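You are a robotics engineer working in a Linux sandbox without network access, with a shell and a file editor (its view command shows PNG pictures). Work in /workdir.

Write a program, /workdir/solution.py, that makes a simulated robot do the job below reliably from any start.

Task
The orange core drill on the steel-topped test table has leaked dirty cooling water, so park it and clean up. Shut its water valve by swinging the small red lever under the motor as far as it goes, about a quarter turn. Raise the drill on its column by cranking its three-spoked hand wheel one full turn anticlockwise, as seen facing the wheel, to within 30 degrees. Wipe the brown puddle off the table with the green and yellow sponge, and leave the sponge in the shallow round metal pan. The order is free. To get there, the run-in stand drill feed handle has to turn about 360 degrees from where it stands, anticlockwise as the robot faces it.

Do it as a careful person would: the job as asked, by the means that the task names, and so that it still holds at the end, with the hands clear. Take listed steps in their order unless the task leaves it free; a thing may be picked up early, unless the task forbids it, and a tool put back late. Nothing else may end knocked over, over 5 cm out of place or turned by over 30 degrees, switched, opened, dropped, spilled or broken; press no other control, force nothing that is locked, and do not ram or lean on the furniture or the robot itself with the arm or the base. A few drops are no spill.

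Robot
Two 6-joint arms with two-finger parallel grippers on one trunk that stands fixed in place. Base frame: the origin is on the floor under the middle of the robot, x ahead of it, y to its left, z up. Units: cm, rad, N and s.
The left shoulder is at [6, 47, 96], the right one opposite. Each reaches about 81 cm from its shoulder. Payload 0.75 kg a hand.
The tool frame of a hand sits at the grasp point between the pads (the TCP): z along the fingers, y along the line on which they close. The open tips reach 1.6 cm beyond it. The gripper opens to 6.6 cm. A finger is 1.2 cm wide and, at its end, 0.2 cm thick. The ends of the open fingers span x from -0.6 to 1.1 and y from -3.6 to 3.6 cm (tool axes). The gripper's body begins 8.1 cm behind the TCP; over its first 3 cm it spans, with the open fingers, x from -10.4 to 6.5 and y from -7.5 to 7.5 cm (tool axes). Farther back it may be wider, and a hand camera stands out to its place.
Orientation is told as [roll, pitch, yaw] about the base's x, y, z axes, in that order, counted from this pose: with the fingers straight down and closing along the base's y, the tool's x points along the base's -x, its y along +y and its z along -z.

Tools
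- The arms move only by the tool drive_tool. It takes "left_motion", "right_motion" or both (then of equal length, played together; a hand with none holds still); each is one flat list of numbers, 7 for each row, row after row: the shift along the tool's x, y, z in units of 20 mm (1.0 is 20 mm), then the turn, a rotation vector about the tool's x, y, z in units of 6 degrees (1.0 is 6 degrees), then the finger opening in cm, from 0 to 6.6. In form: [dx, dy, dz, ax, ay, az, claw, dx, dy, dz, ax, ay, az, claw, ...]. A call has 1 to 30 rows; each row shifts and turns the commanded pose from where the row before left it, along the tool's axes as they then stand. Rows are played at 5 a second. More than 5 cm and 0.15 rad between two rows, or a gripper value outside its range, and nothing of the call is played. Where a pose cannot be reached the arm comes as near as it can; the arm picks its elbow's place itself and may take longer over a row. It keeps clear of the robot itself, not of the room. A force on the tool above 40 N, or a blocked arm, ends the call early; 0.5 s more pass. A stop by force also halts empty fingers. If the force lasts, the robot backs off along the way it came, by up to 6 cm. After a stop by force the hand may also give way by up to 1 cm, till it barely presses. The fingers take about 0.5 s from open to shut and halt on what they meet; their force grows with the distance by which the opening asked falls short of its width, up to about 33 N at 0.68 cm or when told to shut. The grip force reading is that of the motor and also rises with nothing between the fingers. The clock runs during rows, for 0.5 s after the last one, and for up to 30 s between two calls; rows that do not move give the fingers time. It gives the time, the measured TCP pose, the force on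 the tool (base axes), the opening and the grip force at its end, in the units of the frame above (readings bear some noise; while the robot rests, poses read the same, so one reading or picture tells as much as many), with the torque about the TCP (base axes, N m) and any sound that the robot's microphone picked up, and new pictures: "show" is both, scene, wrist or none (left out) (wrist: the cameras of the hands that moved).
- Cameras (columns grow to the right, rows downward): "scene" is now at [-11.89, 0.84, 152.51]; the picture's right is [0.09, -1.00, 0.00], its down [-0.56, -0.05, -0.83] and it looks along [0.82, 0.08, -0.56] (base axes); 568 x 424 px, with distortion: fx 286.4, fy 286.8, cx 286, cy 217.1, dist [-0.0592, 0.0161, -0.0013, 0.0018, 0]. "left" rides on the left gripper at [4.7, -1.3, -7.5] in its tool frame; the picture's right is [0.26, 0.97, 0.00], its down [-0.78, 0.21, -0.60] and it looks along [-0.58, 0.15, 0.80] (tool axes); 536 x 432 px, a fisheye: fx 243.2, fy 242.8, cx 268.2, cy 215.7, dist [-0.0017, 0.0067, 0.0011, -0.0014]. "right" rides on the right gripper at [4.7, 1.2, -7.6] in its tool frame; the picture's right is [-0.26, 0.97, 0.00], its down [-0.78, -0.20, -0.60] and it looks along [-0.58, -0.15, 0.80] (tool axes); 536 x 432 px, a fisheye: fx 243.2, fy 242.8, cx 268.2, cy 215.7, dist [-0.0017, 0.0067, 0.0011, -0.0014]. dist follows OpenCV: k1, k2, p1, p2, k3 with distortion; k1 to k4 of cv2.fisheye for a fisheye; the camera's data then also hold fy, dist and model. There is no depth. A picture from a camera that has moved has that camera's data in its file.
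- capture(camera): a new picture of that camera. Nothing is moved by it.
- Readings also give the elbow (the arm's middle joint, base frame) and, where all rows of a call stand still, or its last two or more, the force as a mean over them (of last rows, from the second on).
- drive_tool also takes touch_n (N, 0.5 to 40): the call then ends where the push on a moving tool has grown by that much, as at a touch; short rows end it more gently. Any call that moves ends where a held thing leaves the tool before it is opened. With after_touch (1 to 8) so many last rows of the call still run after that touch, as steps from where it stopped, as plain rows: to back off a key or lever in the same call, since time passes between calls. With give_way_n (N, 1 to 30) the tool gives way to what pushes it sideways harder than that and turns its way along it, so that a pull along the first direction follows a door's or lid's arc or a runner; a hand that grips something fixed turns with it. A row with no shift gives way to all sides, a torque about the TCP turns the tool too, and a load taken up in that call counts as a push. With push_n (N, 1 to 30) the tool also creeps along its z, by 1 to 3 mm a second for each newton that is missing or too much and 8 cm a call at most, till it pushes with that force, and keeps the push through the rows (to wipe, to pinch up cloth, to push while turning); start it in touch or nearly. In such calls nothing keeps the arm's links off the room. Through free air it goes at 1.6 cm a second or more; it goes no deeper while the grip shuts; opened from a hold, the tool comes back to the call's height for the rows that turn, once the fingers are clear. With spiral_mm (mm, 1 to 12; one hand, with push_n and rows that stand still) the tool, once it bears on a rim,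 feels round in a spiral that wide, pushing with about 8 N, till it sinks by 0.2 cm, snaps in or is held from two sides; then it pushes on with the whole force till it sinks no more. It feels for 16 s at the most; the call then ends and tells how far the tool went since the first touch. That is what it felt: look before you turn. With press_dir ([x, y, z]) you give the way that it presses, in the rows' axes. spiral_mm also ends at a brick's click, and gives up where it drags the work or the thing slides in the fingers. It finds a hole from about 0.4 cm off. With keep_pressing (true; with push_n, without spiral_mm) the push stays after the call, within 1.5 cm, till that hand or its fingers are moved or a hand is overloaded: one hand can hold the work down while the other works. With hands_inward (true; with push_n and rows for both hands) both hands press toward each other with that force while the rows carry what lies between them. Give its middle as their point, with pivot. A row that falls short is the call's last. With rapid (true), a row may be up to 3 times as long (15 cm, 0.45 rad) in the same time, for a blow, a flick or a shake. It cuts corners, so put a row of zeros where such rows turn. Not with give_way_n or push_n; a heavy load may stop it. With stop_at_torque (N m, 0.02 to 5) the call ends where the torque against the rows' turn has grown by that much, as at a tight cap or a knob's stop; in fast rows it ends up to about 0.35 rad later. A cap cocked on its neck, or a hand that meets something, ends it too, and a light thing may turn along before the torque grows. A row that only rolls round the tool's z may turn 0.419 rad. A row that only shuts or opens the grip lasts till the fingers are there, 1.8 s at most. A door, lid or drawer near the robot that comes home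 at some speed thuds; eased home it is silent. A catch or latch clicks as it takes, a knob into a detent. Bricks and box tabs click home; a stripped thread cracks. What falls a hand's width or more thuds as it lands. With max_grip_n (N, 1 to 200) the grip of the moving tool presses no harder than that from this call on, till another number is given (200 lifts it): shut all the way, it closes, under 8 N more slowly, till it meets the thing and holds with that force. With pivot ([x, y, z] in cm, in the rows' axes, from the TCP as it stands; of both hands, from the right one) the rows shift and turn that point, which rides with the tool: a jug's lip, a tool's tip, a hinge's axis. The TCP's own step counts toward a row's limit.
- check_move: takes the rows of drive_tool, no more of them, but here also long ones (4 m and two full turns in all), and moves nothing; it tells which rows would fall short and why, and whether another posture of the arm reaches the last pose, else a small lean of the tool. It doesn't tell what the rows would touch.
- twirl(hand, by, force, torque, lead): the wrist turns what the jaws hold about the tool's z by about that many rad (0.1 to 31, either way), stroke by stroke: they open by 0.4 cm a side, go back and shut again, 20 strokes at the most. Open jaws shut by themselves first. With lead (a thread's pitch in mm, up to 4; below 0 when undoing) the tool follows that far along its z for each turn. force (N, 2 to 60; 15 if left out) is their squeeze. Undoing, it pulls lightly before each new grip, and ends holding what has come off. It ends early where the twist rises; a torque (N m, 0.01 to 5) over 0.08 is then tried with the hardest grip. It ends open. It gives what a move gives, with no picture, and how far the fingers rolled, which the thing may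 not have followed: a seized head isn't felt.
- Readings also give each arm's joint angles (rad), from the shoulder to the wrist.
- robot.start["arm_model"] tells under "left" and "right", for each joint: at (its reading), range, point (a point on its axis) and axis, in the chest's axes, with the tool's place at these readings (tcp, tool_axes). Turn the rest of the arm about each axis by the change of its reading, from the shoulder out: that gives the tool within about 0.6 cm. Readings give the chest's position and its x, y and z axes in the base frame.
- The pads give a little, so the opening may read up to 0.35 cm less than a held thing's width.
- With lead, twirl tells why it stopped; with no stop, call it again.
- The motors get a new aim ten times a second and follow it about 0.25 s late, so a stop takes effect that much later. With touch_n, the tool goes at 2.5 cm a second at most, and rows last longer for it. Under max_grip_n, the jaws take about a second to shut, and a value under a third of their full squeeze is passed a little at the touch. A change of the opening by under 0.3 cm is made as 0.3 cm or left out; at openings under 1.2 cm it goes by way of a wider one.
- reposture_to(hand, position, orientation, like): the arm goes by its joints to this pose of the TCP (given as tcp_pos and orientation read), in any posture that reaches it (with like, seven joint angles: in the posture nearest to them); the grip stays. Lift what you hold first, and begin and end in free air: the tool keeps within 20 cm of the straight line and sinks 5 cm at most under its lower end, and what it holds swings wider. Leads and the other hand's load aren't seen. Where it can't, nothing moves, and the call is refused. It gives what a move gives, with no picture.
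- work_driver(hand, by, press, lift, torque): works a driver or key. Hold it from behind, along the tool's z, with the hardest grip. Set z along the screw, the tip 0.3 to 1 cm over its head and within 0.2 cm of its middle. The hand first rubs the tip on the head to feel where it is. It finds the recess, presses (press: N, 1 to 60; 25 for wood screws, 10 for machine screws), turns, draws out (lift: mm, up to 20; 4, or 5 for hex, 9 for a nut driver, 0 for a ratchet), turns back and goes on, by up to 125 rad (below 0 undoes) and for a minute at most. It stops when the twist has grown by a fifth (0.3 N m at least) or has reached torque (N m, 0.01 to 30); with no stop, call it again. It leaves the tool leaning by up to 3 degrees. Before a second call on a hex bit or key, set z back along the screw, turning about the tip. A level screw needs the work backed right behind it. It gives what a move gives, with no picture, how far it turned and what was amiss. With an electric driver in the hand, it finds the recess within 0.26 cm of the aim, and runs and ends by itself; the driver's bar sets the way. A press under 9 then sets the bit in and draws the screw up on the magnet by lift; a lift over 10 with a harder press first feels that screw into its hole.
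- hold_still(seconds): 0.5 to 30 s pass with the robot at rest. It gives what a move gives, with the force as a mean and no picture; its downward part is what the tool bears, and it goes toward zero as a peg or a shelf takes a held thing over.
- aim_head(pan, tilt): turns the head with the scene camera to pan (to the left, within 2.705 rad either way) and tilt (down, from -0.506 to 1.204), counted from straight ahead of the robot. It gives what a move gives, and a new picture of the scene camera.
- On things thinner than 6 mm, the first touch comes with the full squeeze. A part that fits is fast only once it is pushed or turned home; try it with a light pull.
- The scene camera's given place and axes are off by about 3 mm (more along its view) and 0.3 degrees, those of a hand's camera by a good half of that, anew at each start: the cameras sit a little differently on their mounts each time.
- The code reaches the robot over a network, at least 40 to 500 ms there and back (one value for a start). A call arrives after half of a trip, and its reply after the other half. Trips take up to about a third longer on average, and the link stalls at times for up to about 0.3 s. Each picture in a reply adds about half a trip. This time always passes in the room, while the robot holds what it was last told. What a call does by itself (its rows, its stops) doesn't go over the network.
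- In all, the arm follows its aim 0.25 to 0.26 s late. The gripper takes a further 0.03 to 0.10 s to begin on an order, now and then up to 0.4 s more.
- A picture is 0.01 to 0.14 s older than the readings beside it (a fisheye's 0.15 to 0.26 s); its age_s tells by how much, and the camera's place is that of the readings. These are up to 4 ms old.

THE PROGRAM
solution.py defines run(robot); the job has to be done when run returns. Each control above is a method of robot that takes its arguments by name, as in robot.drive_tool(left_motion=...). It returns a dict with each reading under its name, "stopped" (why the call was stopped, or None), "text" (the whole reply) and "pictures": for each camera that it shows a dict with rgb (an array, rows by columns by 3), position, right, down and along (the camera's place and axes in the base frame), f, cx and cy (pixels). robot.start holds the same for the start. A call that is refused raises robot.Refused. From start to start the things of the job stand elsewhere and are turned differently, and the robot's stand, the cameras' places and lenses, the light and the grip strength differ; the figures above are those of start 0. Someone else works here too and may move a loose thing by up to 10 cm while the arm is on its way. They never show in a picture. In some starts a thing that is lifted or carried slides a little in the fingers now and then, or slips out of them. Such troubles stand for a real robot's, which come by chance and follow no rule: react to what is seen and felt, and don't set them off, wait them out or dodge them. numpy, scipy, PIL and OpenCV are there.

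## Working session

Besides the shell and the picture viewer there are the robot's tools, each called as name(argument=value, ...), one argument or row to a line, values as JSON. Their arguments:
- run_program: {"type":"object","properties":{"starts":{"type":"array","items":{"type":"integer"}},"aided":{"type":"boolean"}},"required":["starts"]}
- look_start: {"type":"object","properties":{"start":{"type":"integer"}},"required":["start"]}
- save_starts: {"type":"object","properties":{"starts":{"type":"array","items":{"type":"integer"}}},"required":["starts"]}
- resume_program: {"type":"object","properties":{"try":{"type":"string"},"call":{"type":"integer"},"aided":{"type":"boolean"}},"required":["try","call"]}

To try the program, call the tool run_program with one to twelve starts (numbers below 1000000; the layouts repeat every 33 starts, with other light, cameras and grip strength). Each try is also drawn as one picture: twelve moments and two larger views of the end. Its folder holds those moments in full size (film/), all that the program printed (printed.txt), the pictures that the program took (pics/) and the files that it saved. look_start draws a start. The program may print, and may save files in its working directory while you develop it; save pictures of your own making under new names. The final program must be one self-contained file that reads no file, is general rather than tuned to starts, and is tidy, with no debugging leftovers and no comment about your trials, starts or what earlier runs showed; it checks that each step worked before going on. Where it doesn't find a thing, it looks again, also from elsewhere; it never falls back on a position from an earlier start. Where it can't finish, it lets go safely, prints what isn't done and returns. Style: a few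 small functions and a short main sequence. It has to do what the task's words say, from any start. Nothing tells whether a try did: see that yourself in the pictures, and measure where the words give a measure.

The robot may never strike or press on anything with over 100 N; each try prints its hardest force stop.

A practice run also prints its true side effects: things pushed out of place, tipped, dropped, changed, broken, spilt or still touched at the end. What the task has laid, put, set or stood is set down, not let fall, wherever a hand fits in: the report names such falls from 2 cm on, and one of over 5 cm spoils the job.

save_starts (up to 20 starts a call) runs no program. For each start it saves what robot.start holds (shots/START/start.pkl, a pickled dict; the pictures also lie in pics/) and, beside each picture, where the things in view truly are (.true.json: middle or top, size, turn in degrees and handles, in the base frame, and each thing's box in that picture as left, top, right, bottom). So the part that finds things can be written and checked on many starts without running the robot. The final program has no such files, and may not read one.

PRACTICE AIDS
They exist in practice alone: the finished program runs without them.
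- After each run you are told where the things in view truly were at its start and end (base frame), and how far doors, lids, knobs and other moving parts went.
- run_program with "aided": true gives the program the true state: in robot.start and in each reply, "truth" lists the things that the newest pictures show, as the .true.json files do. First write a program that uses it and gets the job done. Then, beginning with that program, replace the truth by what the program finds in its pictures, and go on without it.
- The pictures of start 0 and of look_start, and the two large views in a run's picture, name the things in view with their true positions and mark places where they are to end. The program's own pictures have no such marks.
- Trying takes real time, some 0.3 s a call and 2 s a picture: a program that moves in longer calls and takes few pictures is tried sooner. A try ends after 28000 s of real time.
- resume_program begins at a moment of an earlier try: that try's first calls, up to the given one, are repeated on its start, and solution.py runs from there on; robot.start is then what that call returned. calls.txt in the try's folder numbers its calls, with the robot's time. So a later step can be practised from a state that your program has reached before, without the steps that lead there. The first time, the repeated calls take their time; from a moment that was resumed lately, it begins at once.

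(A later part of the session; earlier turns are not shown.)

```bash
cd /workdir; cat src/p6_table.py src/p7_sponge.py src/p8_clean.py src/p9_main.py
```

```text
# ---------------------------------------------------------------- finding the sponge, the pan and the puddle

def front_of_table(z, step):
    return xyz(*np.meshgrid(np.arange(NEAR - 4, 3, step), np.arange(10, LEFT + 6, step), indexing="ij"), z)


def is_green(red, green, blue):
    return (2 * green - red - blue > 0.48 * green + 7) & (green > 1.25 * red)


def seen_sponge(view):
    """The frame of the sponge, x along it, from its green top; None if not seen."""
    for points in patches(view, front_of_table(TOP + SPONGE[Z], 0.1), is_green):
        middle, along, length, width = oblong(points)
        sponge, sight = turn(Z, np.arctan2(along[Y], along[X])), middle - place(view.pose)
        across = unit(np.cross(sight, [0, 0, 1]))
        scale = norm(across @ sponge[:3, :3] * SPONGE) / (np.sqrt(12) * (points @ across).std())
        print('   sponge %.2f x %.2f scale %.2f' % (length, width, scale), middle, 'yaw %.0f' % (wrap(np.arctan2(along[Y], along[X]), np.pi) / DEG))
        if 0.7 < scale < 1.25 and 8.4 < length * scale < 12.5 and 5.6 < width * scale < 9:
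            return shift(middle + sight * (scale - 1) * (norm(sight) < 25) - xyz(z=SPONGE[Z] / 2)) @ sponge
    return None


def fit_sponge(view, sponge):
    """The frame of the sponge, tilt included, from the outline of its green layer."""
    outward = xyz([1, 0, -1, 0], [0, 1, 0, -1])
    in_view = outward @ place(inv(sponge) @ view.pose) > np.abs(outward) @ SPONGE / 2
    sunk = np.where(in_view[:, None], xyz(z=0.7), 0.06 * outward + xyz(z=0.1))
    middles = (outward + xyz(z=1)) * SPONGE / 2 - sunk
    edges = middles[:, None] + np.cross([0, 0, 1], outward)[:, None] * SPONGE * [[0.38], [-0.38]]
    sponge, share = fit_outline(view, sponge, edges[:, ::-1], lambda r, g, b: -np.maximum(g - np.maximum(r, b), 0) / 8,
                                np.repeat([3, 0.1], 3), (25, 12, 6))
    print('   fit %.2f' % share)
    if share < 0.6:
        raise Failed("the sponge does not lie as expected")
    return sponge


def rim_match(view, middles):
    """How well the pan's bright rim shows, for each of these places for the middle of its floor."""
    round_, radii = np.arange(0, 360, 5)[:, None] * DEG, PAN_RADIUS + np.array([-0.7, -0.15, 0.4])
    rings, match = xyz(radii * np.cos(round_), radii * np.sin(round_), PAN_HEIGHT), []
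    for some in np.array_split(middles, 20):
        colours = view.colours(some[:, None, None] + rings)
        grey = np.where(colours.min(-1) > 0.6 * colours.max(-1) + 15, colours.min(-1), np.nan)
        inner, rim, outer = np.moveaxis(np.log(grey + 20) / 0.12, -1, 0)
        match.append(np.nan_to_num(np.clip([rim - inner, rim - outer], -1, 1)).mean((0, 2)))
    return np.concatenate(match)


def seen_pan(view):
    """The middle of the pan's floor; None if not seen."""
    middles = xyz(*grid(np.arange(NEAR, -6, 0.3), np.arange(25, LEFT, 0.3)), TOP)
    match = rim_match(view, middles)
    print('   pan', middles[match.argmax()], 'match %.2f' % match.max())
    return middles[match.argmax()] if match.max() > 0.28 else None


def pan_offset(view, expected):
    """How far the pan is from its expected place, in a picture in which the held sponge hides much of it."""
    offsets = xyz(*grid(*[np.arange(-9, 9.1, 0.25)] * 2, [-1, -0.5, 0, 0.5, 1]))
    match = rim_match(view, expected + offsets) - 0.01 * norm(offsets, axis=1)
    print('   pan offset', offsets[match.argmax()], 'match %.2f' % match.max())
    return offsets[match.argmax()] * xyz(1, 1)


def seen_stains(view):
    """The patches of the table top that are tinted brown, largest first; the sponge's yellow is left out."""
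    plane = front_of_table(TOP, 0.15)
    red, _, blue = np.moveaxis(view.colours(plane), -1, 0)
    steel = (gap(plane + xyz(z=3), FIXTURES) > 2.9) & (gap(plane, FIXTURES[:1]) < 0.1) & (red > 70)
    tint = (red - blue) / (red + 20)
    tint -= np.median(tint[steel])
    foam = cv2.dilate(np.uint8((tint > 0.47) & (red > 70)), np.ones((25, 25))) > 0
    return patches(view, plane, lambda *_: steel & ~foam & (tint > 0.09))
# ---------------------------------------------------------------- planning the work with the sponge

PINCH, SPREAD, CARRY, DEPTH = 3.6, 4.0, 4.6, 2.45
CORNER = shift(xyz(0.85, 0, 1.6))
ALL_ROUND = np.arange(0, 360, 10) * DEG
OUTLINE = xyz(*grid(np.linspace(-4.6, 4.6, 5), np.linspace(-3.1, 3.1, 4)), 1.2)


def lifted(poses, height):
    return shift(xyz(z=height)) @ poses


def holding(tilt, height=-DEPTH):
    """The poses, in the sponge's frame, of a tool on its way to hold it: the fingertips that high over its top."""
    back = shift(xyz(z=-np.add(height, DEPTH) / np.cos(tilt)))
    return shift(xyz(-0.3, 0, SPONGE[Z] / 2 - DEPTH)) @ turn(Y, np.pi - tilt) @ inv(CORNER) @ back


def pressing(yaw, tilt):
    """The poses of a tool whose fingertips rest on the sponge's top, in the sponge's frame."""
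    return turn(Z, yaw) @ shift(xyz(0.5, 0, SPONGE[Z] / 2)) @ turn(Y, np.pi - tilt) @ inv(TIP)


def sponge_room(bench, paths):
    """The least room round the sponge on each path of frames."""
    points = carry(paths, OUTLINE)
    room = np.minimum(gap(points, bench.solids(without=["sponge"])), gap(carry(bench.pose, points), TRUNK) + 1)
    return room.min((-1, -2))


def wipes(stain):
    """Paths of a sponge that goes sideways over the near part of the stain and back over the far part."""
    paths = []
    for facing in turn(Z, ALL_ROUND):
        seen = carry(inv(facing), stain)
        (near, right, _), (far, left, _) = seen.min(0) + xyz(3.0, -0.5), seen.max(0) - xyz(3.0, 0.8)
        paths.append(facing @ shift(xyz([near, near, far, far], [right, left, left, right], TOP + SPONGE[Z] / 2)))
    return np.array(paths)


def lays(bench):
    """Paths, of one frame each, of a sponge that lies in the pan: in its middle, unless the trunk overhangs that."""
    offsets = xyz(*grid([-1.1, 0, 1.1], [-1.1, 0, 1.1]))
    room = np.minimum(gap(carry(bench.pose, bench.pan + offsets + xyz(z=6)), TRUNK), 4.5)
    spot = bench.pan + offsets[np.argmax(room - 0.1 * norm(offsets, axis=1))]
    return shift(spot + xyz(z=SPONGE[Z] / 2 + 0.3)) @ turn(Z, ALL_ROUND[:, None])


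def ferrying(start, goals, bow):
    """The frames of a sponge on a bowed way to over each goal, just high enough to pass the pan's rim."""
    share = np.linspace(1, 0, 5)[:, None]
    back, yaw = (place(start) - place(goals))[:, None] * xyz(1, 1), twist(inv(goals) @ start)[:, Z, None]
    by = back * share + np.cross([0, 0, bow], back) * np.sin(np.pi * share)
    return lifted(shift(by) @ goals[:, None] @ turn(Z, yaw * share.T), CARRY)


def rate_held(arm, tilt, paths):
    """How freely the held sponge can follow each path."""
    ease = arm.rate(paths @ holding(tilt), arm.bench.solids(without=["sponge"]), PINCH, beyond=-2)
    return ease + 0.05 * np.minimum(sponge_room(arm.bench, paths), 0)


def rate_onward(arm, tilt, paths, later=1.0):
    """For each heading of the held sponge: the worth of the best of these paths that it is readily turned to."""
    return maximum_filter1d(np.minimum(rate_held(arm, tilt, paths), later), 13, mode="wrap")


def plan_ferry(arm, tilt, start, paths):
    """The way there and the frames of the best of these paths, from which the pan can still be reached."""
    enough, plans = np.minimum(3 * rate_onward(arm, tilt, lays(arm.bench)), 0.7), []
    for bow in (0, -0.35, 0.35):
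        ways = ferrying(start, paths[:, 0], bow)
        worth = np.minimum(rate_held(arm, tilt, np.concatenate([ways, paths], 1)), enough)
        worth -= 0.1 * norm(twist(inv(start) @ paths[:, 0]), axis=1) + 0.15 * abs(bow)
        plans += zip(worth, ways, paths)
    best = max(range(len(plans)), key=lambda k: plans[k][0]); print('   ferry worth %.2f turn %.0f bow %d room %.1f' % (plans[best][0], twist(inv(start) @ plans[best][2][0])[Z] / DEG, best // 36, sponge_room(arm.bench, plans[best][1])))
    return max(plans, key=lambda plan: plan[0])[1:]


def plan_holds(arm, sponges):
    """For each frame of the sponge: the worth, the end and the tilt of the best way to take it."""
    bench, plans = arm.bench, []
    onward = shift((bench.puddle.mean(0) - place(sponges))[:, None] * xyz(1, 1) * xyz(*[[0, 0, 0.2, 0.4]] * 3))
    free = (sponge_room(bench, lifted(onward @ sponges[:, None], [2, CARRY, CARRY, CARRY])) + 0.5) / 2
    for tilt in np.arange(15, 36, 5) * DEG:
        rest = rate_onward(arm, tilt, wipes(bench.puddle), rate_onward(arm, tilt, lays(bench)))
        for end in (0, np.pi):
            paths = sponges[:, None] @ turn(Z, end) @ holding(tilt, [6, 2, -DEPTH])
            pick = np.minimum(arm.rate(paths, bench.solids(without=["sponge"]), WIDE, beyond=-2), free)
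            later = np.interp(twist(sponges)[:, Z] + end, ALL_ROUND, rest, period=2 * np.pi)
            worth = 0.8 * np.minimum(pick, 3 * later) + 0.2 * np.minimum(pick, later)
            plans.append(np.broadcast_arrays(worth, end, tilt))
    plans = np.array(plans)
    return plans[plans[:, 0].argmax(0), :, np.arange(len(sponges))]


def plan_nudge(arm):
    """The frames in which the sponge is slid and turned to where it is easier to take, and the tool's pose on it."""
    bench = arm.bench
    x, y, yaw = grid([-2.5, -1.2, 0, 1.2], np.arange(-9, 4, 3), np.arange(-75, 76, 15) * DEG)
    shifts = shift(xyz(x, y)[:, None] * np.array([0, 0.4, 0.7, 0.9, 1])[:, None])
    paths = shifts @ bench.sponge @ turn(Z, yaw[:, None] * np.array([0, 0.1, 0.4, 0.7, 1]))
    clear = sponge_room(bench, paths) > min(0.3, sponge_room(bench, bench.sponge[None]) - 0.1)
    clear &= place(paths)[:, -1, Y] < max(LEFT - 4, place(bench.sponge)[Y] + 0.1)
    paths, effort = paths[clear], norm([2 * x, y, 4 * yaw], axis=0)[clear]
    worth = np.clip(plan_holds(arm, paths[:, -1])[:, 0], 0, 0.65)
    worth -= 0.012 * effort + 0.03 * (worth < 0.2) * norm(place(paths[:, -1]) - bench.puddle.mean(0), axis=1)
    presses = pressing(*grid(ALL_ROUND, [25 * DEG, 35 * DEG, 45 * DEG]))
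    for k in np.argsort(-worth)[:40]:
        poses = np.concatenate([paths[k, :1] @ presses[:, None] @ STAND_OFF, paths[k] @ presses[:, None]], 1)
        ease = arm.rate(poses, bench.solids(without=["sponge"]), SPREAD, beyond=-1)
        if ease.max() > 0.1:
            print('   nudge', np.array([x[clear][k], y[clear][k], yaw[clear][k] / DEG]), 'worth %.2f press %.2f' % (worth[k], ease.max()))
            return paths[k], presses[ease.argmax()]
    raise Failed("the sponge is out of reach")
# ---------------------------------------------------------------- cleaning up

def lookouts(arm):
    """Takes the arm home, then to places over the table, and gives the pictures that can be had from each."""
    for spot in (None, xyz(-14, 50, TOP), xyz(-20, 38, TOP), xyz(-10, 58, TOP)):
        if spot is None:
            arm.go_home()
        else:
            poses = shift(spot) @ pressing(*grid(ALL_ROUND, [0, 15 * DEG, 30 * DEG])) @ shift(xyz(z=-20))
            arm.travel(poses[arm.rate(poses[:, None], arm.bench.solids(), WIDE).argmax()])
        yield scene_view(arm.robot, arm.bench)
        yield hand_view(arm)


def survey(arm):
    """Finds where the sponge and the pan are now."""
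    sponge = pan = None
    for view in lookouts(arm):
        sponge = seen_sponge(view) if sponge is None else sponge
        pan = seen_pan(view) if pan is None else pan
        if sponge is not None and pan is not None:
            arm.bench.sponge, arm.bench.pan = sponge, pan
            return
    raise Failed(f"the {'sponge' if sponge is None else 'pan'} was not found")


def seen_dirt(arm):
    """The brown water that is seen where the puddle is or was; None if there is none."""
    stains = seen_stains(scene_view(arm.robot, arm.bench))
    if arm.bench.puddle is None:
        if not stains:
            raise Failed("the puddle was not found")
        arm.bench.puddle = stains[0]
    print('   stains', [(len(s), s.mean(0)[:2].round()) for s in stains])
    points = np.vstack(stains + [np.empty((0, 3))])
    points = points[gap(points, balls(arm.bench.puddle[::25], 0)) < 1.5]
    return points if len(points) > 50 else None


def approach(arm, sponge, look):
    """Comes to this pose in the sponge's frame, and gives that frame as the arm's camera tells it."""
    arm.travel(sponge @ look)
    view = hand_view(arm)
    seen = seen_sponge(view)
    if seen is not None:
        moved, yaw = place(seen - sponge), wrap(twist(inv(sponge) @ seen)[Z], np.pi)
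        print('   step', moved, yaw / DEG)
        if norm(moved) < 4 and abs(yaw) < 15 * DEG:
            return fit_sponge(view, shift(moved) @ sponge @ turn(Z, yaw))
    raise Failed("the sponge is no longer where it was")


def nudge(arm):
    """Slides and turns the sponge under the fingertips."""
    frames, press = plan_nudge(arm)
    felt = approach(arm, frames[0], lifted(press @ STAND_OFF, 1))
    path = shift(place(felt - frames[0])) @ frames @ press
    arm.grip(SPREAD)
    arm.move(lifted(path[0], 0.5), 0.4)
    arm.glide(*lifted(path, -1.7), step=0.8)
    arm.move(lifted(arm.pose, 4), 1.0)


def check_hold(arm):
    print('   grip', arm.reply[arm.name + "_grip_force"], arm.opening)
    if arm.reply[arm.name + "_grip_force"] < 4.5:
        raise Failed("the sponge is not held")


def sink(arm, sponge, pose):
    """Steers the fingertips to their place at this pose in the sponge's frame, and gives that frame as seen then."""
    by = place((sponge @ pose - arm.pose) @ CORNER)
    by -= arm.pose[:3, Z] * min(by @ arm.pose[:3, Z], 0)  # drawing back would bring the joints' backlash into play
    arm.glide(arm.pointing(shift(by) @ arm.pose), step=0.5)
    seen = fit_sponge(hand_view(arm), sponge)
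    print('   tips', place(inv(seen) @ arm.pose @ CORNER).round(2).tolist(), 'moved', place(inv(sponge) @ seen).round(2).tolist(), 'turned', twist(inv(sponge) @ seen) / DEG)
    return seen


def take(arm, end, tilt):
    """Grips the sponge. The jaws barely span it, and a finger that catches on its edge would roll it over.

    Gives the shift from where things are to where the arm reckons them."""
    sponge = arm.bench.sponge @ turn(Z, end)
    felt = approach(arm, sponge, holding(tilt, 6))
    arm.move(felt @ holding(tilt, 3.5), 0.4)
    for step, height in enumerate([2, 1, 0.35, 0.35, 0.35]):
        felt = sink(arm, felt, holding(tilt, height))
        if step > 1 and abs(place(inv(felt) @ arm.pose @ CORNER)[Y]) < 0.06:
            break
    if norm(twist(inv(felt) @ sink(arm, felt, holding(tilt, -1.3)))) > 3 * DEG:
        raise Failed("a finger caught on the sponge's edge")
    arm.glide(arm.pointing(felt @ holding(tilt)), step=0.5)
    arm.grip(PINCH)
    check_hold(arm)
    return shift(place(felt - sponge))


def ferry(arm, tilt, error, paths):
    """Carries the held sponge to over the start of the best of these paths, and gives the tool's poses on that path."""
    way, path = plan_ferry(arm, tilt, inv(error) @ arm.pose @ inv(holding(tilt)), paths)
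    for pose in error @ way @ holding(tilt):
        if not arm.move(pose, 0.7):
            raise Failed("the sponge could not be carried")
        check_hold(arm)
    return error @ path @ holding(tilt)


def wipe(arm, path):
    arm.move(path[0], 0.5)
    for pose in lifted(np.r_[path, path], -1.3):
        if not arm.glide(pose, step=1.2):
            arm.glide(pose, step=1.2)
        check_hold(arm)


def over_pan(arm, tilt, error):
    """Carries the sponge over the pan, wherever that is seen now, and gives the tool's pose for laying it in."""
    bench = arm.bench
    for _ in range(4):
        goal = ferry(arm, tilt, error, lays(bench))[0]
        moved = pan_offset(hand_view(arm), bench.pan + place(error))
        if norm(moved) < 1.2:
            return shift(moved) @ goal
        bench.pan = bench.pan + moved
    raise Failed("the pan was not found")


def use_sponge(arm, dirt, end, tilt):
    """Takes the sponge, wipes until the table is clean and lays the sponge in the pan, or else back on the table."""
    error = take(arm, end, tilt)
    try:
        for _ in range(3):
            if dirt is not None:
                wipe(arm, ferry(arm, tilt, error, wipes(dirt)))
            goal = over_pan(arm, tilt, error)
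            dirt = seen_dirt(arm)
            if dirt is None:
                break
    except Failed:
        arm.move(ferry(arm, tilt, error, wipes(arm.bench.puddle))[0])
        raise
    arm.move(lifted(goal, 3.5), 0.3)
    arm.move(lifted(goal, -0.1), 0.4)


def clean_up(arm):
    bench, trouble = arm.bench, "the table is not clean, or the sponge not in the pan"
    for attempt in range(9):
        survey(arm)
        dirt = seen_dirt(arm)
        if gap(bench.puddle, balls(place(bench.sponge)[None], 4)).min() < 0:
            dirt = bench.puddle
        if dirt is None and norm((place(bench.sponge) - bench.pan)[:2]) < 3:
            return
        worth, *hold = plan_holds(arm, bench.sponge[None])[0]
        print('   hold', worth, np.array(hold) / DEG)
        try:
            if worth < max(0.35 - 0.08 * attempt, 0.05):
                nudge(arm)
            else:
                use_sponge(arm, dirt, *hold)
        except Failed as failure:
            print('   FAILED', failure)
            trouble = failure
        arm.let_go()
    raise Failed(trouble)
# ---------------------------------------------------------------- the job

def find_bench(robot):
    """The bench, looked for with the head turned other ways if it is not seen at first."""
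    bench = fit_bench(robot.start["pictures"]["scene"])
    for pan in (0.0, 0.4, -0.4, 0.8, -0.8):
        bench = bench or fit_bench(robot.aim_head(pan=pan, tilt=0.6)["pictures"]["scene"])
    return bench


def nearest(arms, x, y):
    return min(arms, key=lambda arm: norm(place(arm.shoulder)[:2] - [x, y]))


def carry_out(step, arm, what):
    """Does one step; where it fails, lets go and tries once more, then tells what is not done."""
    for first in (True, False):
        try:
            return step(arm)
        except (Failed, arm.robot.Refused) as failure:
            print(f"Trying again to {what}: {failure}." if first else f"NOT DONE: could not {what}: {failure}.")
        with suppress(Failed, arm.robot.Refused):
            arm.let_go()


def run(robot):
    bench = find_bench(robot)
    if bench is None:
        print("NOT DONE: nothing of the job, as the test table was not found.")
        return
    arms = [Arm(robot, bench, name) for name in ("left", "right")]
    at_drill, at_puddle = nearest(arms, -25, 0), nearest(arms, -15, 50)
    carry_out(raise_drill, at_drill, "raise the drill")
    carry_out(shut_valve, at_drill, "shut the water valve")
    carry_out(Arm.go_home, at_drill, "take the hand clear of the drill")
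    carry_out(clean_up, at_puddle, "wipe up and leave the sponge in the pan")
    carry_out(Arm.go_home, at_puddle, "take the hand clear of the table")
```

```bash
cd /workdir; cat dev/brief.sh dev/devlog.py dev/mk.py dev/ed.py dev/offline.py dev/vm.py
```

```text
#!/bin/bash
# brief.sh run: the log without plain moves
for r in "$@"; do echo "== $r"; grep -nE "hold|FAILED|stains|pan \[|pan offset|ferry worth|nudge \[|step \[|Trying|NOT" runs/$r/log.txt | cut -c1-130; done
import pickle, sys, builtins, time as _time
np.set_printoptions(precision=1, suppress=True, linewidth=220)
LOG, VIEWS = [], [0]
_T0 = _time.time()
_out = open('log.txt', 'w', buffering=1)
def print(*a, **k): builtins.print(*a, **k, file=_out)
say = builtins.print
def TRUTH(r):
    t = r.get('truth') or []
    return {x['name'].replace('run-in stand drill ', ''): x for x in (t['things'] if isinstance(t, dict) else t)}
def WHO(n=2):
    f = sys._getframe(n); names = []
    while f and len(names) < 6 and f.f_code.co_name != 'run':
        names.append(f.f_code.co_name); f = f.f_back
    return '<'.join(n for n in names if n not in ('glide', 'play', 'note', 'keep', 'swing'))
def facts(bench, T, who):
    tr = ''
    if ('stroke' in who or 'raise' in who) and 'feed handle' in T: tr = 'wheel %.0f' % T['feed handle']['now']
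    elif 'valve' in who or 'lever' in who: tr = 'valve %s' % T.get('water valve', {}).get('now')
    elif 'sponge' in T:
        c = np.array(T['sponge']['corners']); e = max([c[1] - c[0], c[2] - c[1]], key=lambda v: norm(v[:2]))
        e = inv(bench.pose)[:3, :3] @ e
        tr = 'sp %s %.0f' % (carry(inv(bench.pose), np.array([T['sponge']['centre']]))[0], wrap(np.arctan2(e[1], e[0]), np.pi) / DEG)
    return tr
_play = Arm.play
_swing = Arm.swing
def swing(s, q):
    try: ok = _swing(s, q)
    except s.robot.Refused as e:
        print('   REFUSED', e, s.q / DEG, q / DEG); raise
    return note(s, [s.tool(q)], ok)
Arm.swing = swing
def play(s, poses, claw=None, **kw):
    return note(s, poses, _play(s, poses, claw, **kw))
def note(s, poses, ok):
    r = s.reply; who = WHO(1)
    F = inv(s.bench.pose)[:3, :3] @ r[s.name + '_force']
    LOG.append(dict(h=s.name, who=who, r={k: v for k, v in r.items() if k != 'pictures'}, aim=poses[-1], pose=s.pose, q=s.q, qaim=s.joints(poses[-1]), bench=s.bench.pose, mount=s.bench.mount, turned=s.bench.turned, claw=float(s.claw), state={k: v for k, v in vars(s.bench).items()}))
    pickle.dump(LOG, open('log.pkl', 'wb'))
    stop = (s.stopped or '').replace('out of reach','STOP short').replace('the force on the tool passed its limit', 'F').replace('stopped in row', 'STOP').replace('(%s hand)' % s.name, '').split('(the read')[0]
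    print('%5.1f %s %-18s n%d' % (r['clock'], s.name[0], who[:18], len(poses)), place(s.pose), 'lag', place(poses[-1]) - place(s.pose), 'F', F.round().astype(int), 'op %.1f' % s.opening, (np.nan_to_num(s.q) / DEG).round().astype(int), facts(s.bench, TRUTH(r), who), stop[:70])
    return ok
Arm.play = play
def keep(robot, bench, camera, arm=None):
    r = robot.capture(camera=camera); who = WHO(2); VIEWS[0] += 1
    p = r['pictures'][camera]
    pickle.dump(dict(p=p, who=who, truth=TRUTH(r), state=dict(vars(bench)), pose=arm and arm.pose, mount=arm and arm.mount, opening=arm and arm.opening), open('view_%03d.pkl' % VIEWS[0], 'wb'))
    print('      view %d %s %s' % (VIEWS[0], camera, who), facts(bench, TRUTH(r), who))
    return p
def scene_view(robot, bench): return View(keep(robot, bench, 'scene'), bench.pose, bench.mount)
def hand_view(arm): return View(keep(arm.robot, arm.bench, arm.name, arm), arm.bench.pose, arm.mount)
"""mk.py main.py [run call]...: builds solution.py from the parts, the dev log and a main; with runs and calls, embeds those moments' states."""
import sys,glob,pickle,numpy as np
src='\n\n\n'.join(open(f).read().strip() for f in sorted(glob.glob('/workdir/src/p*.py')))+'\n'
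if sys.argv[1]=='final':
    open('/workdir/solution.py','w').write(src); sys.exit()
src+='\n'+open('/workdir/dev/devlog.py').read()
states=[]
for run,call in zip(sys.argv[2::2],sys.argv[3::2]):
    d=glob.glob(f'/workdir/runs/{run}')[0]
    t=float([l for l in open(d+'/calls.txt') if l.split()[0]==call][0].split()[1])
    L=[e for e in pickle.load(open(d+'/log.pkl','rb')) if e['r']['clock']<=t+.051];e=L[-1]
    states.append(dict(t=t,state={k:(v.tolist() if hasattr(v,'tolist') else v) for k,v in e['state'].items()},
        aims={x['h']:(x['pose'] if x['r']['stopped'] else x['aim']).tolist() for x in L},claws={x['h']:x.get('claw',0) for x in L}))
if states: src+=f'''
def resumed(robot):
    S=min({states},key=lambda s:abs(s['t']-robot.start['clock']))
    robot.start.setdefault('arm_model',{{'left':{{'point':[0,[6,47,0]]}},'right':{{'point':[0,[6,-47,0]]}}}})
    bench=Bench(np.eye(4))
    for k,v in S['state'].items(): setattr(bench,k,np.array(v) if isinstance(v,list) else v)
    arms=[Arm(robot,bench,n) for n in('left','right')]
    for a in arms:
        a.home=np.array([0,-.336,1.585,0,1.9,0]);a.aim=np.array(S['aims'].get(a.name,a.aim));a.claw=S['claws'].get(a.name,WIDE)
    return bench,arms
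'''
if sys.argv[1]!='-': src+=open('/workdir/dev/'+sys.argv[1]).read()
open('/workdir/solution.py','w').write(src)
def sub(f,a,b,n=1):
    f='/workdir/src/'+f;s=open(f).read(); assert s.count(a)>=1,(f,a); open(f,'w').write(s.replace(a,b) if n==0 else s.replace(a,b,n))
def span(f,a,b,new):
    f='/workdir/src/'+f;s=open(f).read(); i=s.index(a); j=s.index(b,i) if b else len(s); open(f,'w').write(s[:i]+new+s[j:])
import sys,glob,pickle,time
sys.path.insert(0,'/workdir/dev')
import truth as TR
for f in sorted(glob.glob('/workdir/src/p*.py')): exec(open(f).read())
np.set_printoptions(precision=1,suppress=True,linewidth=200)
class Fake:
    def __init__(s,i): s.start=TR.start(i)
def setup(i,pose=None):
    T=TR.things(i);R,o=TR.frame(T);P=np.eye(4);P[:3,:3]=R;P[:3,3]=o
    b=Bench(P if pose is None else pose);r=Fake(i)
    c,yaw,_=TR.sponge(T);b.sponge=inv(P)@shift(c)@turn(Z,yaw);b.pan=carry(inv(P),np.array([T['drip pan']['centre']]))[0]*[1,1,0]+xyz(z=TOP)
    return b,[Arm(r,b,n) for n in('left','right')]
"""vm.py cols run:view,view ... -> pics/m.png (centre crops of saved views)"""
import sys,pickle,numpy as np,cv2
from PIL import Image
cols=int(sys.argv[1]);ims=[]
for a in sys.argv[2:]:
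    run,vs=a.split(':')
    for k in vs.split(','):
        p=pickle.load(open(f'/workdir/runs/{run}/view_{int(k):03d}.pkl','rb'))['p']
        im=(p['rgb'][:270,90:450] if p['model']=='fisheye' else cv2.resize(p['rgb'][190:370,130:370],(360,270))).copy()
        cv2.putText(im,f'{run} {k}',(2,264),0,0.45,(255,0,0),1);ims.append(im)
while len(ims)%cols: ims.append(ims[0]*0)
Image.fromarray(np.vstack([np.hstack(ims[k:k+cols]) for k in range(0,len(ims),cols)])).save('/workdir/pics/m.png')
```

```bash
cd /workdir; echo "== 6"; cut -c1-200 runs/030_start6/log.txt | head -80; echo "== 4"; grep -nE "valve|lever|^\(array" runs/030_start4/log.txt | cut -c1-200 | head -90
```

```text
== 6
      view 1 scene scene_view<raise_drill<carry_out wheel 0
   match 1.35 rival 0.91 aside -1.2 found -0.4
Trying again to raise the drill: no free way for the right arm.
      view 2 scene scene_view<raise_drill<carry_out wheel 0
   match 1.34 rival 0.90 aside -1.2 found -0.4
NOT DONE: could not raise the drill: no free way for the right arm.
(array([30. ,  0. ,  0. ,  1. , 20.6,  1.4]), array([-94.,  30., 149., 101.,  90.,   2.]))
 15.9 r travel<shut_valve< n1 [-15.3  14.4 124. ] lag [-0.4 -0.2  1. ] F [ 1  2 -5] op 6.6 [-13 -25  83  21 101   5] valve 80.0 
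 17.2 r travel<shut_valve< n1 [-18.5  14.4 135.9] lag [-0.6 -0.2  0.8] F [ 1  1 -5] op 6.6 [-25 -32  74  41  93  10] valve 80.0 
 18.5 r travel<shut_valve< n1 [-13.8   1.3 140.6] lag [-0.3 -0.1  0.4] F [ 2  0 12] op 6.6 [-44 -48  85  18  65 -11] valve 80.0 
 19.9 r travel<shut_valve< n1 [-22.4  -9.2 147.2] lag [-0.2 -0.   0.2] F [ 0  0 10] op 6.6 [-58 -63  96 -12  36 -29] valve 80.0 
 21.0 r travel<shut_valve< n1 [-13.4 -14.3 141.6] lag [ 0.2 -0.2  0.2] F [ -2   2 -13] op 6.6 [-72 -50  93   0  47 -17] valve 80.0 
 22.2 r travel<shut_valve< n1 [ -8.6 -22.7 134.8] lag [0.1 0.  0.5] F [ -2   5 -13] op 6.6 [-94 -35  89  21  60 -11] valve 80.0 
 23.3 r travel<shut_valve< n1 [ -8.7 -31.4 128.9] lag [-0.  -0.   0.5] F [ -1   8 -12] op 6.6 [-113  -21   85   39   72   -2] valve 80.0 
 24.4 r travel<shut_valve< n1 [ -5.2 -34.5 110.9] lag [0.  0.1 0. ] F [2 0 6] op 6.6 [-115   -4  101   53   74   -8] valve 80.0 
 25.6 r travel<shut_valve< n1 [ -5.  -31.   96.1] lag [0. 0. 0.] F [ 1 -1  4] op 6.6 [-116   12  117   66   77  -14] valve 80.0 
 26.7 r travel<shut_valve< n1 [ -6.4 -24.4  86.4] lag [-0.1  0.1  0.1] F [ 3 -3  5] op 6.6 [-118   28  134   80   79  -20] valve 80.0 
 27.8 r travel<shut_valve< n1 [ -6.8 -11.4  89.4] lag [0.  0.1 0.7] F [  1  -4 -15] op 6.6 [-108   29  153   86   90   -1] valve 80.0 
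 28.8 r move<shut_valve<ca n2 [ -6.1 -10.6  90.2] lag [0.1 0.  0.6] F [  1  -6 -15] op 6.6 [-105   27  154   89   90    0] valve 80.0 
      view 3 right hand_view<shut_valve<carry_out valve 80.0
   lever 5.35 x 1.58 [0.  3.5 0.5] 6.340191333676376
 30.1 r move<shut_valve<ca n3 [-5.8 -7.3 90.5] lag [-0.   0.2  0.7] F [  1  -5 -15] op 6.6 [-98  26 159  97  91  -5] valve 80.0 
      view 4 right hand_view<shut_valve<carry_out valve 80.0
   lever 5.56 x 1.50 [ 0.  -0.5  0.3] 7.125017836199036
 31.9 r grip<push_lever<sh n3 [-5.8 -7.2 90.6] lag [-0.   0.1  0.6] F [  1  -5 -13] op 0.0 [-98  25 159  97  91  -5] valve 80.0 
 33.0 r move<push_lever<sh n3 [-3.9 -9.1 90.3] lag [ 0.2 -0.1 -0. ] F [-5  3  9] op 0.0 [-97  27 154  98  90  -1] valve 80.0 
 34.2 r move<push_lever<sh n3 [-1.9 -7.9 89.8] lag [ 0.3 -0.   0.3] F [-7  3  4] op 0.0 [-90  28 153 105  90   0] valve 80.0 
 39.6 r push_lever<shut_va n25 [-1.4 -3.4 92.5] lag [-0.   1.3  2.7] F [ 1  0 -1] op 0.0 [-80  28 153 106  98   4] valve 3.9 STOP 24 : F at 40 N 
 40.8 r push_lever<shut_va n3 [-1.6 -3.7 91.2] lag [ 0.2 -0.2  0.5] F [ -4   5 -12] op 0.0 [-82  28 152 104  94   1] valve 3.9 
 42.1 r push_lever<shut_va n4 [-5.4 -7.  91.2] lag [ 0.  -0.1  0.1] F [ 4 -2 -4] op 0.0 [-97  28 153  89  94  -1] valve 3.9 
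 43.7 r grip<push_lever<sh n3 [-5.8 -6.6 91.2] lag [ 0.5 -0.4  0.1] F [-8  1 -6] op 6.5 [-97  28 153  87  94  -1] valve 3.9 
 45.5 r move<shut_valve<ca n6 [-6.2 -7.5 91.1] lag [ 0.3 -0.9  0.3] F [  0   4 -17] op 6.5 [-100   24  159   94   90   -3] valve 3.9 
      view 5 right hand_view<shut_valve<carry_out valve 3.9
   lever 6.12 x 1.21 [ 0.  0. -0.] 83.6598048445383
 46.6 r move<shut_valve<ca n2 [-7.2 -9.5 91.2] lag [-0.  -0.1  0.2] F [-1  6  0] op 6.6 [-107   24  158   89   90   -3] valve 3.9 
      view 6 right hand_view<shut_valve<carry_out valve 3.9
   lever 5.59 x 1.03 [-0.   0.2 -0.1] 84.80557749621391
 48.4 r grip<push_lever<sh n3 [-7.2 -9.6 91.1] lag [-0.  -0.   0.2] F [1 4 0] op 0.0 [-107   24  158   89   90   -3] valve 3.9 
 50.1 r move<push_lever<sh n6 [-5.5 -4.  92.4] lag [-0.1  0.1  0.2] F [  2  -5 -16] op 0.0 [-89  19 164 105  91  -4] valve 3.9 
 51.3 r move<push_lever<sh n3 [-3.2 -2.8 92.5] lag [ 0.1 -0.3 -0.2] F [-5  2 10] op 0.0 [-79  19 162 116  91  -3] valve 3.9 
 52.1 r move<push_lever<sh n1 [-3.2 -2.8 92.1] lag [ 0.1 -0.2 -0.2] F [-3  4  8] op 0.0 [-80  20 162 115  91  -3] valve 3.9 
 54.9 r push_lever<shut_va n11 [-3.3 -3.6 93.4] lag [0.  0.2 1.5] F [-11 -10 -13] op 0.0 [-81  22 162 115  96  -3] valve -0.0 
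 55.9 r push_lever<shut_va n2 [-3.3 -3.5 93.3] lag [ 0.  -0.1  0.4] F [  0   3 -15] op 0.0 [-81  21 162 115  96  -3] valve -0.0 
 57.3 r push_lever<shut_va n4 [-7.  -5.8 93.5] lag [-0.6 -0.1 -0.3] F [ 5 -4  7] op 0.0 [-98  22 164  97  96  -7] valve 0.0 STOP short
 58.9 r grip<push_lever<sh n3 [-7.1 -5.9 93.5] lag [0.1 0.  0.1] F [ 2 -3  7] op 6.6 [-99  22 164  96  96  -7] valve 0.0 
 60.3 r move<shut_valve<ca n4 [-7.8 -9.2 91. ] lag [ 0.3 -0.3 -0. ] F [1 5 8] op 6.6 [-108   24  158   87   90   -3] valve 0.0 
      view 7 right hand_view<shut_valve<carry_out valve 0.0
   lever 5.37 x 1.00 [0.  0.1 0. ] 87.3974380320408
Trying again to take the hand clear of the drill: no free way for the right arm.
NOT DONE: could not take the hand clear of the drill: no free way for the right arm.
Trying again to wipe up and leave the sponge in the pan: no free way for the right arm.
NOT DONE: could not wipe up and leave the sponge in the pan: no free way for the right arm.
Trying again to take the hand clear of the table: no free way for the right arm.
NOT DONE: could not take the hand clear of the table: no free way for the right arm.
== 4
89:(array([-15. , -15. ,   0. ,  -1. ,  17.5,   3. ]), array([ 19.,  52.,  73.,  39., -60., 148.]))
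90:115.6 r travel<shut_valve< n1 [-18.2   3.2 121.2] lag [-1.2 -0.5  2.5] F [16  9 -3] op 6.6 [ 31  23  96  12 -76 -15] valve 80.0 
91:117.6 r travel<shut_valve< n1 [-16.9   9.1 100. ] lag [-0.2  0.1  0.3] F [4 1 5] op 6.6 [ 33  41 100   6 -76  67] valve 80.0 
92:119.6 r travel<shut_valve< n1 [-7.4 -6.8 96.2] lag [ 0.2 -0.   0.9] F [-17  -6   5] op 6.6 [ 25  47  87  42 -69 149] valve 80.0 
93:120.7 r move<shut_valve<ca n2 [-6.3 -7.3 97.3] lag [0.3 0.  1. ] F [-17  -8   5] op 6.6 [ 25  47  84  43 -67 148] valve 80.0 
94:      view 8 right hand_view<shut_valve<carry_out valve 80.0
95:   lever 5.05 x 1.70 [ 0.  -1.6  4.2] 94.96973941959722
96:123.0 r move<shut_valve<ca n6 [ -5.2  -8.8 100.7] lag [-0.1 -0.1  3.7] F [ 0  1 -9] op 6.6 [ 22  43  83  42 -62 146] valve 80.0 
97:124.1 r move<shut_valve<ca n2 [ -5.3  -8.9 102.1] lag [-0.3 -0.1  3.6] F [ 2  0 -8] op 6.6 [ 22  42  83  42 -62 146] valve 80.0 
98:      view 9 right hand_view<shut_valve<carry_out valve 80.0
99:   lever 6.11 x 1.37 [-0.   3.  -4.6] 5.710600251055635
100:126.5 r move<shut_valve<ca n7 [-6.9 -5.8 97.8] lag [-0.1  0.1  0.5] F [2 0 5] op 6.6 [ 26  47  84  44 -67 147] valve 80.0 
101:      view 10 right hand_view<shut_valve<carry_out valve 80.0
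102:   lever 5.91 x 1.83 [ 0.  -3.9  3.7] 89.99999457571673
103:128.6 r move<shut_valve<ca n5 [-7.9 -9.4 99.8] lag [-0.2 -0.2  2.9] F [16  7 -9] op 6.6 [ 23  40  92  41 -66 150] valve 80.0 
104:129.7 r move<shut_valve<ca n2 [ -8.   -9.4 100.9] lag [-0.3 -0.1  3. ] F [12  6 -8] op 6.6 [ 23  39  92  41 -66 149] valve 80.0 
105:      view 11 right hand_view<shut_valve<carry_out valve 80.0
106:   lever 4.85 x 1.11 [-0.   3.6 -3. ] 6.340193584947523
107:132.0 r move<shut_valve<ca n6 [-6.5 -5.8 97.8] lag [0.1 0.2 1. ] F [-15  -9   5] op 6.6 [ 26  47  83  44 -67 147] valve 80.0 
108:      view 12 right hand_view<shut_valve<carry_out valve 80.0
109:   lever 5.07 x 1.77 [ 0.  -3.8  3.9] 90.00000178699196
110:134.3 r move<shut_valve<ca n6 [ -5.6  -9.8 100.8] lag [-0.2 -0.1  3.1] F [18  8 -9] op 6.6 [ 22  42  86  41 -62 147] valve 80.0 
111:135.4 r move<shut_valve<ca n2 [ -5.7  -9.8 102.1] lag [-0.3 -0.1  3.1] F [15  7 -9] op 6.6 [ 21  41  86  41 -62 148] valve 80.0 
112:      view 13 right hand_view<shut_valve<carry_out valve 80.0
113:   lever 5.91 x 1.36 [-0.   4.1 -4.7] 5.710590179590676
114:137.8 r move<shut_valve<ca n7 [-6.8 -5.8 97.7] lag [0.1 0.2 1.1] F [-14  -9   6] op 6.6 [ 26  47  84  44 -67 147] valve 80.0 
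115:      view 14 right hand_view<shut_valve<carry_out valve 80.0
116:   lever 6.04 x 1.68 [ 0.  -3.7  3.8] 90.00001703779684
117:139.9 r move<shut_valve<ca n5 [-8.1 -9.1 99.6] lag [-0.3 -0.1  2.9] F [16  8 -8] op 6.6 [ 23  41  92  41 -67 149] valve 80.0 
118:141.0 r move<shut_valve<ca n2 [ -8.3  -9.  100.9] lag [-0.3 -0.   2.9] F [18  7 -9] op 6.6 [ 23  39  92  41 -66 149] valve 80.0 
119:      view 15 right hand_view<shut_valve<carry_out valve 80.0
120:   lever 4.82 x 1.07 [ 0.   3.3 -2.8] 5.710590254043851
121:Trying again to shut the water valve: the water valve is not shut.
122:(array([-15. , -15. ,   0. ,  -1. ,  17.5,   3. ]), array([ 19.,  52.,  73.,  39., -60., 148.]))
123:142.8 r travel<shut_valve< n1 [-7.2 -7.  96.1] lag [0.1 0.2 1. ] F [-14  -8   6] op 6.6 [ 25  47  87  43 -68 149] valve 80.0 
124:143.9 r move<shut_valve<ca n2 [-6.2 -7.1 97.3] lag [ 0.2 -0.   1. ] F [-17  -7   6] op 6.6 [ 25  47  84  42 -67 148] valve 80.0 
125:      view 16 right hand_view<shut_valve<carry_out valve 80.0
126:   lever 4.95 x 1.70 [ 0.  -1.5  3.9] 100.95406291813586
127:146.3 r move<shut_valve<ca n6 [ -4.9  -8.9 100.5] lag [-0.1 -0.1  3.8] F [-3  0 -8] op 6.6 [ 22  44  83  42 -62 146] valve 80.0 
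128:147.4 r move<shut_valve<ca n2 [ -5.   -8.9 101.9] lag [-0.3  0.1  3.8] F [-2  0 -8] op 6.6 [ 22  43  83  42 -61 145] valve 80.0 
129:      view 17 right hand_view<shut_valve<carry_out valve 80.0
130:   lever 6.25 x 1.43 [ 0.   3.  -4.6] 5.906139491489516
131:150.0 r move<shut_valve<ca n7 [-6.9 -5.8 97.7] lag [-0.1  0.   0.5] F [4 2 4] op 6.6 [ 26  47  84  44 -68 147] valve 80.0 
132:      view 18 right hand_view<shut_valve<carry_out valve 80.0
133:   lever 5.54 x 1.81 [-0.  -3.9  3.7] 90.00000140619657
134:152.3 r move<shut_valve<ca n6 [ -7.1  -9.6 100.1] lag [-0.2 -0.2  2.9] F [17  8 -8] op 6.6 [ 23  41  90  41 -65 148] valve 80.0 
135:153.4 r move<shut_valve<ca n2 [ -7.2  -9.6 101.3] lag [-0.3 -0.2  3. ] F [18  8 -8] op 6.6 [ 22  39  90  40 -64 149] valve 80.0 
136:      view 19 right hand_view<shut_valve<carry_out valve 80.0
137:   lever 5.17 x 1.19 [ 0.   3.8 -3.6] 6.3401957098534565
138:155.7 r move<shut_valve<ca n6 [-6.7 -5.8 97.7] lag [0.2 0.2 1.1] F [-15  -7   5] op 6.6 [ 26  47  83  44 -67 147] valve 80.0 
139:      view 20 right hand_view<shut_valve<carry_out valve 80.0
140:   lever 5.40 x 1.65 [-0.  -3.7  4. ] 90.00000621501128
141:157.9 r move<shut_valve<ca n6 [ -6.5  -9.6 100.4] lag [-0.2 -0.1  3. ] F [17  8 -8] op 6.6 [ 22  41  88  41 -64 148] valve 80.0 
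142:159.1 r move<shut_valve<ca n2 [ -6.6  -9.6 101.6] lag [-0.1  0.1  3.6] F [-3 -1 -8] op 6.6 [ 22  40  88  41 -63 148] valve 80.0 
143:      view 21 right hand_view<shut_valve<carry_out valve 80.0
144:   lever 5.39 x 1.24 [-0.   3.8 -4. ] 5.710598548584425
145:161.6 r move<shut_valve<ca n7 [-6.6 -5.6 97.8] lag [0.1 0.2 1.1] F [-15  -9   5] op 6.6 [ 26  47  83  44 -67 147] valve 80.0 
146:      view 22 right hand_view<shut_valve<carry_out valve 80.0
147:   lever 5.10 x 1.67 [-0.  -3.7  3.9] 90.00001038504658
148:163.8 r move<shut_valve<ca n6 [ -5.7  -9.7 100.7] lag [-0.3 -0.2  3.1] F [17  8 -9] op 6.6 [ 22  42  86  41 -63 147] valve 80.0 
149:165.0 r move<shut_valve<ca n2 [ -5.8  -9.6 102. ] lag [-0.3 -0.2  3.1] F [17  7 -8] op 6.6 [ 22  41  86  41 -62 147] valve 80.0 
150:      view 23 right hand_view<shut_valve<carry_out valve 80.0
151:   lever 5.87 x 1.33 [ 0.   3.9 -4.6] 6.581944928362886
152:NOT DONE: could not shut the water valve: the water valve is not shut.
```

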